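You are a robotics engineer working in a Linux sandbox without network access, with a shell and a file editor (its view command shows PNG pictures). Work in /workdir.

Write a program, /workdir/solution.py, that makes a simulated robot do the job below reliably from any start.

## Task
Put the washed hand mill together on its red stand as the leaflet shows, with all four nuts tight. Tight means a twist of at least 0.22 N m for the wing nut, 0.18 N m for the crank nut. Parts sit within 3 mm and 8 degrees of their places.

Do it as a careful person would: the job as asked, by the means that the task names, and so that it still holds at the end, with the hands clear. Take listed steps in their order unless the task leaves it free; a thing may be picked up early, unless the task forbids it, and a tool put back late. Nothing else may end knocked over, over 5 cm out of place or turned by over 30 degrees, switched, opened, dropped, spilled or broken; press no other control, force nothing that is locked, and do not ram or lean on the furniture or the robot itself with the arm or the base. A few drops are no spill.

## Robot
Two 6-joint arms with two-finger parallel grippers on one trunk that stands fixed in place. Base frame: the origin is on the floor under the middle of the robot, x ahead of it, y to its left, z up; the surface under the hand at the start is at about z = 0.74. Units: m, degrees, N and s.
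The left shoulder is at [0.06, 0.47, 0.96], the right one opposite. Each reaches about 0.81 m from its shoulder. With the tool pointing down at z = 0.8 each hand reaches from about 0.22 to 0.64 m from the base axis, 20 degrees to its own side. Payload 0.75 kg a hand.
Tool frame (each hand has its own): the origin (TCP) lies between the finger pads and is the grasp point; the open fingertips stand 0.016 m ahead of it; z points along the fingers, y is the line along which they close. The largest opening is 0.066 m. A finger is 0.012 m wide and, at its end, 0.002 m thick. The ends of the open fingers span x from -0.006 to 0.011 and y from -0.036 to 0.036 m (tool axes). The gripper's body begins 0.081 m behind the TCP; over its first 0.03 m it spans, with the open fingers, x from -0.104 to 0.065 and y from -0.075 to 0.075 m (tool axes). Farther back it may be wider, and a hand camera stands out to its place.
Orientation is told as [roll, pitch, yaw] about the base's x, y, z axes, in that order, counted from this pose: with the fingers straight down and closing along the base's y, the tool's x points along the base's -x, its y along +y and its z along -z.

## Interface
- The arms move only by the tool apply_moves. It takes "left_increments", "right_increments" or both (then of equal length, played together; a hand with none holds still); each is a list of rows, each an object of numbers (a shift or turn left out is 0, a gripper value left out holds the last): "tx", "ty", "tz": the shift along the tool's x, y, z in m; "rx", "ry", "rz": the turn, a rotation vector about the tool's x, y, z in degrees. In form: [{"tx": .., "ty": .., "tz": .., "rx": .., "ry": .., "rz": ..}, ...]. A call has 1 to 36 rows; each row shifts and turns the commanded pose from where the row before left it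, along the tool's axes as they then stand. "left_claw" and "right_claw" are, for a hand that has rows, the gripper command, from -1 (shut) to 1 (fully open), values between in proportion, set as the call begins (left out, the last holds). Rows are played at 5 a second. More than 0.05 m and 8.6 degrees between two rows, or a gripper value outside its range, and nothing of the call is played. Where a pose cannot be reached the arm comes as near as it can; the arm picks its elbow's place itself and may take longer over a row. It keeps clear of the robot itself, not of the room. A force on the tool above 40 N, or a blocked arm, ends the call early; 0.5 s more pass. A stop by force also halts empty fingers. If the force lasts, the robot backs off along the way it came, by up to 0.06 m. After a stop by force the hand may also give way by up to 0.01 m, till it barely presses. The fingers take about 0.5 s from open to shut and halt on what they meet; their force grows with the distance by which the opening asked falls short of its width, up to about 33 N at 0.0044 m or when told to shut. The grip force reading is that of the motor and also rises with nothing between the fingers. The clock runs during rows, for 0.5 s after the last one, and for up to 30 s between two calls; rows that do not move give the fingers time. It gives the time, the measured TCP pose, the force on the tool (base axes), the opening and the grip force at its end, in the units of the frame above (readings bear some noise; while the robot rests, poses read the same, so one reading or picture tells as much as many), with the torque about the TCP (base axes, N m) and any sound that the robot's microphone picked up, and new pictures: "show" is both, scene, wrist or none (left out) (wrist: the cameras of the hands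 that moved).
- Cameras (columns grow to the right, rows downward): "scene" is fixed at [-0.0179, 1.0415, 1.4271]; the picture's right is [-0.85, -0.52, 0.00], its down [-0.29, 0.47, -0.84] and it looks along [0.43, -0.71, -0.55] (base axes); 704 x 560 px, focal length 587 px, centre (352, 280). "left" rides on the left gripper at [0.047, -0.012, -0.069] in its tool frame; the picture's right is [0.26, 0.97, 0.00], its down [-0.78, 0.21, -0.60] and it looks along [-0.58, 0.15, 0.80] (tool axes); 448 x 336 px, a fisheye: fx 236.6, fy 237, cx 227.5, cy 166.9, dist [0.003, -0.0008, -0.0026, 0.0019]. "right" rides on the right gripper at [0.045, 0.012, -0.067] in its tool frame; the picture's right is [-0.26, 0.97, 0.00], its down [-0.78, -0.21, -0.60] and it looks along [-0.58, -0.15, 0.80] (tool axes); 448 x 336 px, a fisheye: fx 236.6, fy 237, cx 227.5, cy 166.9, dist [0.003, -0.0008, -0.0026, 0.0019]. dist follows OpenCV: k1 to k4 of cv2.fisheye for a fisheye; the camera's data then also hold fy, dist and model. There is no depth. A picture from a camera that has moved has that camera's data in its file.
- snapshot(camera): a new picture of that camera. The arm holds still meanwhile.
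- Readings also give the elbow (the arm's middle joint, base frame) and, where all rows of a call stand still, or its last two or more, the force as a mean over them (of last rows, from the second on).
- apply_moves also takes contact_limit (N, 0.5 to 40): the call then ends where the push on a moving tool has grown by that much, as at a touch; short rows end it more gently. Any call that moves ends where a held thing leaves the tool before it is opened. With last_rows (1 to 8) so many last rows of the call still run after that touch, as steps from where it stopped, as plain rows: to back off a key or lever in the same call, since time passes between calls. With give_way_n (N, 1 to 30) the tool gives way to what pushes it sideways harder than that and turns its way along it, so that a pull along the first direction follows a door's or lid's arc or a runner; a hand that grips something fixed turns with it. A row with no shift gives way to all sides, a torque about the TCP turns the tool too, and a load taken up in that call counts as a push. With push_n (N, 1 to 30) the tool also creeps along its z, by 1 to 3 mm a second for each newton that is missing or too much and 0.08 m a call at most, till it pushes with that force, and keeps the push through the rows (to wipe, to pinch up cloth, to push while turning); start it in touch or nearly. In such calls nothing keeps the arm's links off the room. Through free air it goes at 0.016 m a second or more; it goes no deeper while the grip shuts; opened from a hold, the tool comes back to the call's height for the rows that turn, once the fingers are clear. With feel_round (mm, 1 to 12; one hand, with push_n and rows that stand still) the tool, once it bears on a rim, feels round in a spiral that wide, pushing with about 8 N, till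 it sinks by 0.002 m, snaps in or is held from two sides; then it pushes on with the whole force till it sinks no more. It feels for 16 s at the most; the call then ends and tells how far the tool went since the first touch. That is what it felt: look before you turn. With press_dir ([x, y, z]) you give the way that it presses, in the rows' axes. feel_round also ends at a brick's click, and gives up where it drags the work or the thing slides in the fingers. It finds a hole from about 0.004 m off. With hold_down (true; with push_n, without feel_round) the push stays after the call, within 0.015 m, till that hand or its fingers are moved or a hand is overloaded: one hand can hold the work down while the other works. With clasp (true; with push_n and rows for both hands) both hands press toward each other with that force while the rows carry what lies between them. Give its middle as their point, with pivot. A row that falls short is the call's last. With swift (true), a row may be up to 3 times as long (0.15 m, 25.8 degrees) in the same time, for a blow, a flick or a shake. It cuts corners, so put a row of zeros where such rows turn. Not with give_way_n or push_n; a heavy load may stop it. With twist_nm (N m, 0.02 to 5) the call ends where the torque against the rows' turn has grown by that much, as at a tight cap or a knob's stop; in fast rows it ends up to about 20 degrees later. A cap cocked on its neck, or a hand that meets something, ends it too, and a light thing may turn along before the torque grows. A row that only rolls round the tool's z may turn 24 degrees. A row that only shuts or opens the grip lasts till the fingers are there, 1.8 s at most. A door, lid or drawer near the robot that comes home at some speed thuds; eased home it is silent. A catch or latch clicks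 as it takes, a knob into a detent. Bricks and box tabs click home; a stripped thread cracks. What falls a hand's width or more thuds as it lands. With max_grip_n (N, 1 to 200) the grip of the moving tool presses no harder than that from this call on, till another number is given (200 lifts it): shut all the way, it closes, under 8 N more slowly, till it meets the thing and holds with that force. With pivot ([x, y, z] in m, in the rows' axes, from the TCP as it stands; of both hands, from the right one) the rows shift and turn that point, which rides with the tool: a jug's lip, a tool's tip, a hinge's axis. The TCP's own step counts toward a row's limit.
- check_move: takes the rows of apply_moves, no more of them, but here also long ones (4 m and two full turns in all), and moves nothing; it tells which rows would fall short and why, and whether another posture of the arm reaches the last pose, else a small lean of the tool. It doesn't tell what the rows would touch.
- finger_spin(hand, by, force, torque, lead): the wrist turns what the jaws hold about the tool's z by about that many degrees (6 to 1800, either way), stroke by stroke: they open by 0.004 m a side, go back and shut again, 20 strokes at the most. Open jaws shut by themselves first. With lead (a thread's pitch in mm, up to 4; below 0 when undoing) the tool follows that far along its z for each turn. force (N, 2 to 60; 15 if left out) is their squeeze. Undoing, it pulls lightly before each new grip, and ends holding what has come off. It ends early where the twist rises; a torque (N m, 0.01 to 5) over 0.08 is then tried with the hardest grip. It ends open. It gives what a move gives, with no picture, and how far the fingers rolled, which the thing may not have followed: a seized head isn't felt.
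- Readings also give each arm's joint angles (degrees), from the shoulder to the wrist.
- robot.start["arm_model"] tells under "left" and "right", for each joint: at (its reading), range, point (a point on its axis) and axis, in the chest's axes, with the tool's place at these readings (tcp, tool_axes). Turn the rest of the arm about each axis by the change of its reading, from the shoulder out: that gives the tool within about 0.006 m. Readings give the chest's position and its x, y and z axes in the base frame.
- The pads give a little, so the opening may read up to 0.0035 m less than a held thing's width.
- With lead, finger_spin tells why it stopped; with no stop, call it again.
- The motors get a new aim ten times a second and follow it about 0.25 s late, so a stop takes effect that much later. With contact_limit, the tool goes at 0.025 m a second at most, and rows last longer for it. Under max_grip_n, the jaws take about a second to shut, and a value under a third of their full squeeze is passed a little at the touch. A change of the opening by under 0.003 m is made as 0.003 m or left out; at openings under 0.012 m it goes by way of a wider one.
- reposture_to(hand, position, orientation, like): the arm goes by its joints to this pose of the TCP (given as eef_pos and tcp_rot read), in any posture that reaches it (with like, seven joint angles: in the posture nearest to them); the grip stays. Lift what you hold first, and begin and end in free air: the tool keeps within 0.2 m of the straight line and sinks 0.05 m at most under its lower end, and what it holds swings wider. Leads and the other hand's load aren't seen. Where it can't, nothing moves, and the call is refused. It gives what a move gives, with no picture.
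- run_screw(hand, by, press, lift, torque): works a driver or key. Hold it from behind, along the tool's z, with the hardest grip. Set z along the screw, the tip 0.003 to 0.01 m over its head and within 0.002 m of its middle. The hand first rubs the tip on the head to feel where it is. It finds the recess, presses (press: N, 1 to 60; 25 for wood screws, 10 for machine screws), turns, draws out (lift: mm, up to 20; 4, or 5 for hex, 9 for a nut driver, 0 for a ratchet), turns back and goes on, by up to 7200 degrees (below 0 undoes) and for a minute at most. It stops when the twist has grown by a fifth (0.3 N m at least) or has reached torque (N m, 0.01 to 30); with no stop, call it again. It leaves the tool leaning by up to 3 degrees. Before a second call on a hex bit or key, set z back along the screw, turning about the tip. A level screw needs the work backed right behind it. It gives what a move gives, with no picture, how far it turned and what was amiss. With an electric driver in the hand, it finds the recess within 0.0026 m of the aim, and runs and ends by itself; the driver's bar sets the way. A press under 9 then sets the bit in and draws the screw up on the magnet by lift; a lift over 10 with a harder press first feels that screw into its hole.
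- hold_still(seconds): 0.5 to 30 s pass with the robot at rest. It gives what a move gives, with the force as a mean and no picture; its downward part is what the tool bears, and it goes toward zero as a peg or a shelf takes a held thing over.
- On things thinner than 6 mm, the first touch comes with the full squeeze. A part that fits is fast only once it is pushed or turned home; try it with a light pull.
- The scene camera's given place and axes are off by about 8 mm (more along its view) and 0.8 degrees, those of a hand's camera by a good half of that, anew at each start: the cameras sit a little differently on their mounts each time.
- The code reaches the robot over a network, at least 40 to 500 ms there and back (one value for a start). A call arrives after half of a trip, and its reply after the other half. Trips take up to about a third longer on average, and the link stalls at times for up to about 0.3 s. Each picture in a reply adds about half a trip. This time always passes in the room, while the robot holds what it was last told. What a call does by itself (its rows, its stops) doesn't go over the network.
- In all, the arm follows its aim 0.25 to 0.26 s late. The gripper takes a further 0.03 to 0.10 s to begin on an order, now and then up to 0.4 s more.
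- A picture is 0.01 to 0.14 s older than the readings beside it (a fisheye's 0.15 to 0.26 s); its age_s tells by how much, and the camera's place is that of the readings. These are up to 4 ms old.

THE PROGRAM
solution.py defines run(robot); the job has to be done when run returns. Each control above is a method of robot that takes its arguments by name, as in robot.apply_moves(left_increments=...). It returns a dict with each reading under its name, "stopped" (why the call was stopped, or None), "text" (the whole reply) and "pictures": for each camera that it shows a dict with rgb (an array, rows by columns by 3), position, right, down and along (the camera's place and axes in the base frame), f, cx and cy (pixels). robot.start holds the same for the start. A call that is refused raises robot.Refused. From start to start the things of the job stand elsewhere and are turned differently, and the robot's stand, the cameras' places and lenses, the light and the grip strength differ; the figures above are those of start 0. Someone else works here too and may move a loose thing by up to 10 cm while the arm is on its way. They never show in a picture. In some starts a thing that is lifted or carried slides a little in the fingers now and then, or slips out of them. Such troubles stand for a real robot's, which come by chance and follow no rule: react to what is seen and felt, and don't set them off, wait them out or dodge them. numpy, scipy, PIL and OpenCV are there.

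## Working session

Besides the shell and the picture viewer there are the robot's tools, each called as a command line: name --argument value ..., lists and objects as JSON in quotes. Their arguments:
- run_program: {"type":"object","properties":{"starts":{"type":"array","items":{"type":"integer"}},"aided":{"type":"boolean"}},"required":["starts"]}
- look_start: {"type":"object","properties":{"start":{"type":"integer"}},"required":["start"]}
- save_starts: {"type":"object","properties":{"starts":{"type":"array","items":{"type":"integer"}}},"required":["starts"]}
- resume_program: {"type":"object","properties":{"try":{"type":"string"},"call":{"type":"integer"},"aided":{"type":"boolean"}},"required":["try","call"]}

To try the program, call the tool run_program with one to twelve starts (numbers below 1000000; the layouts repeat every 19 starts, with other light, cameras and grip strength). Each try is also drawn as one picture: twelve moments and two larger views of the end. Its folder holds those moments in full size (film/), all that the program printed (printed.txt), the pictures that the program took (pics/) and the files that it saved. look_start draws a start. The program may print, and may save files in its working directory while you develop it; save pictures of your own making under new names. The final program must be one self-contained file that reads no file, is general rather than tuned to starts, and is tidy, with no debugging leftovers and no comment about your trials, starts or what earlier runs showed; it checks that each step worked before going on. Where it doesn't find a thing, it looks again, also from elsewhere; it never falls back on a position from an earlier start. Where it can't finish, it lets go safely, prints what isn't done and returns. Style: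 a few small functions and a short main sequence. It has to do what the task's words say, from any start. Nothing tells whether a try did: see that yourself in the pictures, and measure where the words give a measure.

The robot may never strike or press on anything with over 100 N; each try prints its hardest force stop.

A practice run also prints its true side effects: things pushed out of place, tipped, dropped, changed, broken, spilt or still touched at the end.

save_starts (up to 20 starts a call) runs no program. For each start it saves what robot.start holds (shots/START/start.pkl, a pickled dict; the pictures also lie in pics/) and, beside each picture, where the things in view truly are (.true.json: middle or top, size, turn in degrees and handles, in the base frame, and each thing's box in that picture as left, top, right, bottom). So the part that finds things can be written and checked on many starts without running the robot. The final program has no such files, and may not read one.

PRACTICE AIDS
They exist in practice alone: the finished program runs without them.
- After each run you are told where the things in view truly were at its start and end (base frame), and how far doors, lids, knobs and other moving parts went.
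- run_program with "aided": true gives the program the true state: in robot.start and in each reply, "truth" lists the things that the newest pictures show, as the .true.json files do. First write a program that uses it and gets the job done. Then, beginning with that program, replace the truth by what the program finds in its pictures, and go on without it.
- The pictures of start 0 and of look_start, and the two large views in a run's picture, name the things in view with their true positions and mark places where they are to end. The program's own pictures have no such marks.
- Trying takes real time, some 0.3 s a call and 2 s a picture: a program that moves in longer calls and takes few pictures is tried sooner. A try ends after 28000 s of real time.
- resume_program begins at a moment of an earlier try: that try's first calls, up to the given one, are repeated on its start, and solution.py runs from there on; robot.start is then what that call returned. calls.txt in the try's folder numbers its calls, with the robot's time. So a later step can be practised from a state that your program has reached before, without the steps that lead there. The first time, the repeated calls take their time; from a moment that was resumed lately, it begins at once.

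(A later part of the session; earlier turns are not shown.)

run_program --starts '[323,324,325,326,327,334]'

```text
start 323: the program ran to its end; ended at 2441 s after 972 calls; force stops 0; side effects: none; picture: runs/045_start323/film.png
truly, at the start (base frame, m): flanged bush middle [0.313, -0.075, 0.754], turned -81.0 degrees; mill shaft middle [0.59, 0.077, 0.825], turned -90.0 degrees; meal sweeper middle [0.415, -0.16, 0.751], turned 9.0 degrees; round grinding plate middle [0.388, 0.375, 0.749], turned 65.0 degrees; feed auger middle [0.398, 0.078, 0.76], turned -66.0 degrees; guard ring middle [0.409, 0.538, 0.76], turned 42.0 degrees; three-eared grinding plate middle [0.588, 0.525, 0.749], turned 0.0 degrees; brass spacer middle [0.509, 0.406, 0.753], turned -47.0 degrees; rubber buffer middle [0.574, -0.127, 0.744], turned -158.0 degrees; brass spacer middle [0.393, -0.083, 0.753], turned -90.0 degrees; rubber buffer middle [0.53, -0.007, 0.744], turned -175.0 degrees; brass spacer middle [0.38, -0.243, 0.753], turned -43.0 degrees; rubber buffer middle [0.374, 0.008, 0.744], turned 26.0 degrees; mill hopper middle [0.645, 0.721, 0.775], turned -168.0 degrees; mill crank middle [0.681, -0.118, 0.77], turned -20.0 degrees; wing nut middle [0.525, 0.084, 0.749], turned -155.0 degrees
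truly, at the end (base frame, m): mill shaft middle [0.5, 0.261, 0.855], turned 93.0 degrees; round grinding plate middle [0.501, 0.261, 0.825], turned -26.0 degrees; feed auger middle [0.501, 0.261, 0.854], turned 153.0 degrees; guard ring middle [0.502, 0.26, 0.804], turned -88.0 degrees; three-eared grinding plate middle [0.489, 0.278, 0.835], turned 30.0 degrees; brass spacer middle [0.459, 0.189, 0.813], turned -154.0 degrees; brass spacer middle [0.459, 0.331, 0.813], turned -108.0 degrees; rubber buffer middle [0.46, 0.189, 0.837], turned -129.0 degrees; brass spacer middle [0.582, 0.26, 0.813], turned 83.0 degrees; rubber buffer middle [0.582, 0.26, 0.837], turned 94.0 degrees; mill hopper middle [0.5, 0.26, 0.868], turned 116.0 degrees; mill crank middle [0.503, 0.217, 0.942], turned -87.0 degrees; wing nut middle [0.459, 0.331, 0.853], turned -159.0 degrees; wing nut middle [0.459, 0.189, 0.853], turned -35.0 degrees; wing nut middle [0.582, 0.26, 0.853], turned -45.0 degrees; crank nut middle [0.5, 0.261, 0.935], turned 96.0 degrees
The mill is put together and its four nuts are tight.

start 324: the program ran to its end; ended at 2874 s after 1070 calls; force stops 0; side effects: none; picture: runs/045_start324/film.png
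truly, at the start (base frame, m): flanged bush middle [0.317, -0.114, 0.754], turned -69.0 degrees; mill shaft middle [0.54, 0.077, 0.825], turned -90.0 degrees; meal sweeper middle [0.637, 0.029, 0.751], turned 164.0 degrees; round grinding plate middle [0.308, 0.473, 0.749], turned -88.0 degrees; feed auger middle [0.493, -0.072, 0.76], turned -117.0 degrees; guard ring middle [0.324, 0.622, 0.76], turned 90.0 degrees; three-eared grinding plate middle [0.508, 0.518, 0.749], turned -50.0 degrees; brass spacer middle [0.296, 0.387, 0.753], turned 159.0 degrees; rubber buffer middle [0.283, 0.069, 0.744], turned 55.0 degrees; brass spacer middle [0.306, 0.205, 0.753], turned 47.0 degrees; rubber buffer middle [0.327, -0.212, 0.744], turned 140.0 degrees; brass spacer middle [0.399, 0.027, 0.753], turned 112.0 degrees; rubber buffer middle [0.4, 0.082, 0.744], turned -104.0 degrees; mill hopper middle [0.522, 0.746, 0.775], turned -103.0 degrees; mill crank middle [0.493, -0.241, 0.77], turned -13.0 degrees; wing nut middle [0.461, 0.112, 0.749], turned 53.0 degrees
truly, at the end (base frame, m): mill shaft middle [0.449, 0.26, 0.855], turned 151.0 degrees; round grinding plate middle [0.449, 0.26, 0.825], turned -86.0 degrees; feed auger middle [0.449, 0.259, 0.854], turned -149.0 degrees; guard ring middle [0.452, 0.261, 0.804], turned -89.0 degrees; three-eared grinding plate middle [0.471, 0.261, 0.835], turned -90.0 degrees; brass spacer middle [0.533, 0.26, 0.813], turned 135.0 degrees; rubber buffer middle [0.409, 0.331, 0.837], turned 87.0 degrees; brass spacer middle [0.409, 0.331, 0.813], turned 63.0 degrees; rubber buffer middle [0.409, 0.19, 0.837], turned -175.0 degrees; brass spacer middle [0.409, 0.189, 0.813], turned 71.0 degrees; rubber buffer middle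 [0.532, 0.26, 0.837], turned -80.0 degrees; mill hopper middle [0.451, 0.26, 0.868], turned -167.0 degrees; mill crank middle [0.45, 0.216, 0.942], turned -89.0 degrees; wing nut middle [0.532, 0.26, 0.853], turned 88.0 degrees; wing nut middle [0.409, 0.331, 0.853], turned 19.0 degrees; wing nut middle [0.409, 0.189, 0.853], turned -60.0 degrees
Starting over, as the left arm was stopped (stopped in row 16 (left hand): the held thing left the tool; the commanded pose is now the measured one).
Starting over, as the left arm was stopped (stopped in row 10 (left hand): the held thing left the tool; the commanded pose is now the measured one).
Starting over, as the left arm was stopped (stopped in row 9 (left hand): the held thing left the tool; the commanded pose is now the measured one).
The mill is put together and its four nuts are tight.

start 325: the program ran to its end; ended at 2511 s after 1058 calls; force stops 0; side effects: none; picture: runs/045_start325/film.png
truly, at the start (base frame, m): flanged bush middle [0.346, -0.089, 0.754], turned 55.0 degrees; mill shaft middle [0.54, 0.077, 0.825], turned -90.0 degrees; meal sweeper middle [0.595, -0.077, 0.751], turned 152.0 degrees; round grinding plate middle [0.336, 0.472, 0.749], turned -139.0 degrees; feed auger middle [0.282, -0.048, 0.76], turned -80.0 degrees; guard ring middle [0.36, 0.63, 0.76], turned -6.0 degrees; three-eared grinding plate middle [0.578, 0.496, 0.749], turned 171.0 degrees; brass spacer middle [0.29, 0.011, 0.753], turned -120.0 degrees; rubber buffer middle [0.625, 0.222, 0.744], turned -128.0 degrees; brass spacer middle [0.285, 0.319, 0.753], turned -120.0 degrees; rubber buffer middle [0.358, -0.197, 0.744], turned -157.0 degrees; brass spacer middle [0.462, 0.055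, 0.753], turned -4.0 degrees; rubber buffer middle [0.369, -0.001, 0.744], turned 95.0 degrees; mill hopper middle [0.582, 0.748, 0.775], turned -79.0 degrees; mill crank middle [0.489, -0.247, 0.77], turned 150.0 degrees; wing nut middle [0.48, 0.116, 0.749], turned -32.0 degrees
truly, at the end (base frame, m): mill shaft middle [0.45, 0.259, 0.855], turned -28.0 degrees; round grinding plate middle [0.45, 0.259, 0.825], turned 33.0 degrees; feed auger middle [0.45, 0.259, 0.854], turned 32.0 degrees; guard ring middle [0.452, 0.26, 0.804], turned -91.0 degrees; three-eared grinding plate middle [0.441, 0.242, 0.835], turned 150.0 degrees; brass spacer middle [0.532, 0.26, 0.813], turned -59.0 degrees; rubber buffer middle [0.533, 0.261, 0.837], turned 175.0 degrees; brass spacer middle [0.409, 0.189, 0.813], turned -171.0 degrees; rubber buffer middle [0.41, 0.189, 0.837], turned -141.0 degrees; brass spacer middle [0.408, 0.331, 0.813], turned -37.0 degrees; rubber buffer middle [0.409, 0.331, 0.837], turned 138.0 degrees; mill hopper middle [0.451, 0.26, 0.868], turned -136.0 degrees; mill crank middle [0.449, 0.215, 0.942], turned -92.0 degrees; wing nut middle [0.409, 0.331, 0.853], turned -170.0 degrees; wing nut middle [0.409, 0.189, 0.853], turned -35.0 degrees; wing nut middle [0.532, 0.26, 0.853], turned -76.0 degrees
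The mill is put together and its four nuts are tight.

start 326: the program ran to its end; ended at 2454 s after 977 calls; force stops 0; side effects: none; picture: runs/045_start326/film.png
truly, at the start (base frame, m): flanged bush middle [0.286, -0.011, 0.754], turned 162.0 degrees; mill shaft middle [0.54, 0.177, 0.825], turned -90.0 degrees; meal sweeper middle [0.597, 0.252, 0.751], turned -175.0 degrees; round grinding plate middle [0.348, 0.624, 0.749], turned 66.0 degrees; feed auger middle [0.6, 0.375, 0.76], turned 155.0 degrees; guard ring middle [0.387, 0.816, 0.76], turned 146.0 degrees; three-eared grinding plate middle [0.539, 0.627, 0.749], turned -16.0 degrees; brass spacer middle [0.288, 0.164, 0.753], turned 20.0 degrees; rubber buffer middle [0.49, 0.028, 0.744], turned -73.0 degrees; brass spacer middle [0.354, -0.029, 0.753], turned 120.0 degrees; rubber buffer middle [0.306, 0.029, 0.744], turned -72.0 degrees; brass spacer middle [0.471, 0.21, 0.753], turned -161.0 degrees; rubber buffer middle [0.609, -0.072, 0.744], turned -106.0 degrees; mill hopper middle [0.549, 0.823, 0.775], turned -178.0 degrees; mill crank middle [0.511, -0.1, 0.77], turned -163.0 degrees; wing nut middle [0.291, 0.428, 0.749], turned 115.0 degrees
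truly, at the end (base frame, m): mill shaft middle [0.45, 0.36, 0.855], turned 91.0 degrees; round grinding plate middle [0.45, 0.359, 0.825], turned 155.0 degrees; feed auger middle [0.45, 0.359, 0.854], turned 31.0 degrees; guard ring middle [0.452, 0.36, 0.804], turned -92.0 degrees; three-eared grinding plate middle [0.44, 0.378, 0.835], turned 30.0 degrees; brass spacer middle [0.409, 0.431, 0.813], turned 158.0 degrees; rubber buffer middle [0.409, 0.431, 0.837], turned -23.0 degrees; brass spacer middle [0.409, 0.289, 0.813], turned 118.0 degrees; rubber buffer middle [0.408, 0.289, 0.837], turned -47.0 degrees; mill hopper middle [0.451, 0.361, 0.868], turned 138.0 degrees; mill crank middle [0.451, 0.315, 0.942], turned -90.0 degrees; wing nut middle [0.532, 0.36, 0.853], turned 89.0 degrees; wing nut middle [0.409, 0.289, 0.853], turned -25.0 degrees; wing nut middle [0.409, 0.431, 0.853], turned -157.0 degrees; crank nut middle [0.45, 0.36, 0.935], turned 9.0 degrees; cracked cup middle [0.46, -0.83, 0.747], turned -90.0 degrees
Starting over, as the left arm was stopped (stopped in row 11 (left hand): the held thing left the tool; the commanded pose is now the measured one).
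Starting over, as the fingers have missed the wing nut.
The mill is put together and its four nuts are tight.

start 327: the program ran to its end; ended at 2506 s after 1065 calls; force stops 0; side effects: none; picture: runs/045_start327/film.png
truly, at the start (base frame, m): flanged bush middle [0.604, -0.242, 0.754], turned -138.0 degrees; mill shaft middle [0.54, -0.023, 0.825], turned -90.0 degrees; meal sweeper middle [0.407, -0.009, 0.751], turned -147.0 degrees; round grinding plate middle [0.624, 0.203, 0.749], turned 4.0 degrees; feed auger middle [0.344, -0.184, 0.76], turned -74.0 degrees; guard ring middle [0.328, 0.573, 0.76], turned 76.0 degrees; three-eared grinding plate middle [0.489, 0.358, 0.749], turned -1.0 degrees; brass spacer middle [0.323, -0.118, 0.753], turned -90.0 degrees; rubber buffer middle [0.418, -0.262, 0.744], turned 12.0 degrees; brass spacer middle [0.304, -0.318, 0.753], turned -21.0 degrees; rubber buffer middle [0.621, -0.278, 0.744], turned 23.0 degrees; brass spacer middle [0.324, 0.136, 0.753], turned 97.0 degrees; rubber buffer middle [0.621, -0.079, 0.744], turned -96.0 degrees; mill hopper middle [0.62, 0.54, 0.775], turned 121.0 degrees; mill crank middle [0.486, -0.157, 0.77], turned 147.0 degrees; wing nut middle [0.459, 0.473, 0.749], turned 143.0 degrees
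truly, at the end (base frame, m): mill shaft middle [0.449, 0.16, 0.855], turned -90.0 degrees; meal sweeper middle [0.438, 0.159, 0.804], turned -90.0 degrees; round grinding plate middle [0.449, 0.16, 0.825], turned 94.0 degrees; feed auger middle [0.449, 0.159, 0.854], turned 30.0 degrees; guard ring middle [0.453, 0.16, 0.804], turned -89.0 degrees; three-eared grinding plate middle [0.441, 0.178, 0.835], turned 30.0 degrees; brass spacer middle [0.408, 0.231, 0.813], turned -21.0 degrees; rubber buffer middle [0.532, 0.16, 0.837], turned 26.0 degrees; brass spacer middle [0.531, 0.16, 0.813], turned 32.0 degrees; rubber buffer middle [0.409, 0.09, 0.837], turned 70.0 degrees; brass spacer middle [0.409, 0.089, 0.813], turned 119.0 degrees; rubber buffer middle [0.409, 0.231, 0.837], turned 0.0 degrees; mill hopper middle [0.451, 0.16, 0.868], turned 85.0 degrees; mill crank middle [0.448, 0.115, 0.942], turned -91.0 degrees; wing nut middle [0.532, 0.16, 0.853], turned -22.0 degrees; wing nut middle [0.409, 0.089, 0.853], turned -34.0 degrees
The mill is put together and its four nuts are tight.

start 334: the program ran to its end; ended at 3132 s after 1204 calls; force stops 0; side effects: none; picture: runs/045_start334/film.png
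truly, at the start (base frame, m): flanged bush middle [0.602, -0.092, 0.754], turned 106.0 degrees; mill shaft middle [0.54, 0.077, 0.825], turned -90.0 degrees; meal sweeper middle [0.289, 0.254, 0.751], turned 7.0 degrees; round grinding plate middle [0.43, 0.416, 0.749], turned -81.0 degrees; feed auger middle [0.294, -0.062, 0.76], turned 151.0 degrees; guard ring middle [0.365, 0.603, 0.76], turned -74.0 degrees; three-eared grinding plate middle [0.585, 0.562, 0.749], turned 0.0 degrees; brass spacer middle [0.287, 0.08, 0.753], turned -127.0 degrees; rubber buffer middle [0.58, 0.148, 0.744], turned -32.0 degrees; brass spacer middle [0.648, 0.115, 0.753], turned 69.0 degrees; rubber buffer middle [0.331, 0.023, 0.744], turned 10.0 degrees; brass spacer middle [0.329, 0.155, 0.753], turned -13.0 degrees; rubber buffer middle [0.359, -0.062, 0.744], turned 150.0 degrees; mill hopper middle [0.52, 0.727, 0.775], turned 171.0 degrees; mill crank middle [0.494, -0.104, 0.77], turned 21.0 degrees; wing nut middle [0.277, 0.152, 0.749], turned -58.0 degrees
truly, at the end (base frame, m): mill shaft middle [0.449, 0.26, 0.855], turned 92.0 degrees; round grinding plate middle [0.45, 0.26, 0.825], turned -145.0 degrees; feed auger middle [0.45, 0.26, 0.854], turned 32.0 degrees; guard ring middle [0.453, 0.259, 0.804], turned -93.0 degrees; three-eared grinding plate middle [0.44, 0.278, 0.835], turned 30.0 degrees; rubber buffer middle [0.409, 0.189, 0.837], turned -27.0 degrees; brass spacer middle [0.531, 0.26, 0.813], turned -13.0 degrees; rubber buffer middle [0.531, 0.26, 0.837], turned 41.0 degrees; brass spacer middle [0.409, 0.331, 0.813], turned 6.0 degrees; rubber buffer middle [0.408, 0.331, 0.837], turned -173.0 degrees; mill hopper middle [0.45, 0.261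, 0.868], turned 98.0 degrees; mill crank middle [0.45, 0.215, 0.942], turned -89.0 degrees; wing nut middle [0.409, 0.331, 0.853], turned -149.0 degrees; wing nut middle [0.409, 0.189, 0.853], turned 126.0 degrees; wing nut middle [0.532, 0.26, 0.853], turned -62.0 degrees; crank nut middle [0.449, 0.26, 0.935], turned 178.0 degrees
Starting over, as the guard cannot be taken as it lies.
Starting over, as the guard cannot be taken as it lies.
Starting over, as the left arm was stopped (stopped in row 10 (left hand): the held thing left the tool; the commanded pose is now the measured one).
Starting over, as the left arm was stopped (stopped in row 15 (left hand): the held thing left the tool; the commanded pose is now the measured one).
Starting over, as the left arm was stopped (stopped in row 15 (left hand): the held thing left the tool; the commanded pose is now the measured one).
Starting over, as the left arm was stopped (stopped in row 13 (left hand): the held thing left the tool; the commanded pose is now the measured one).
Starting over, as the left hand has come down on something.
Starting over, as the left arm was stopped (stopped in row 4 (left hand): the held thing left the tool; the commanded pose is now the measured one).
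The mill is put together and its four nuts are tight.
```

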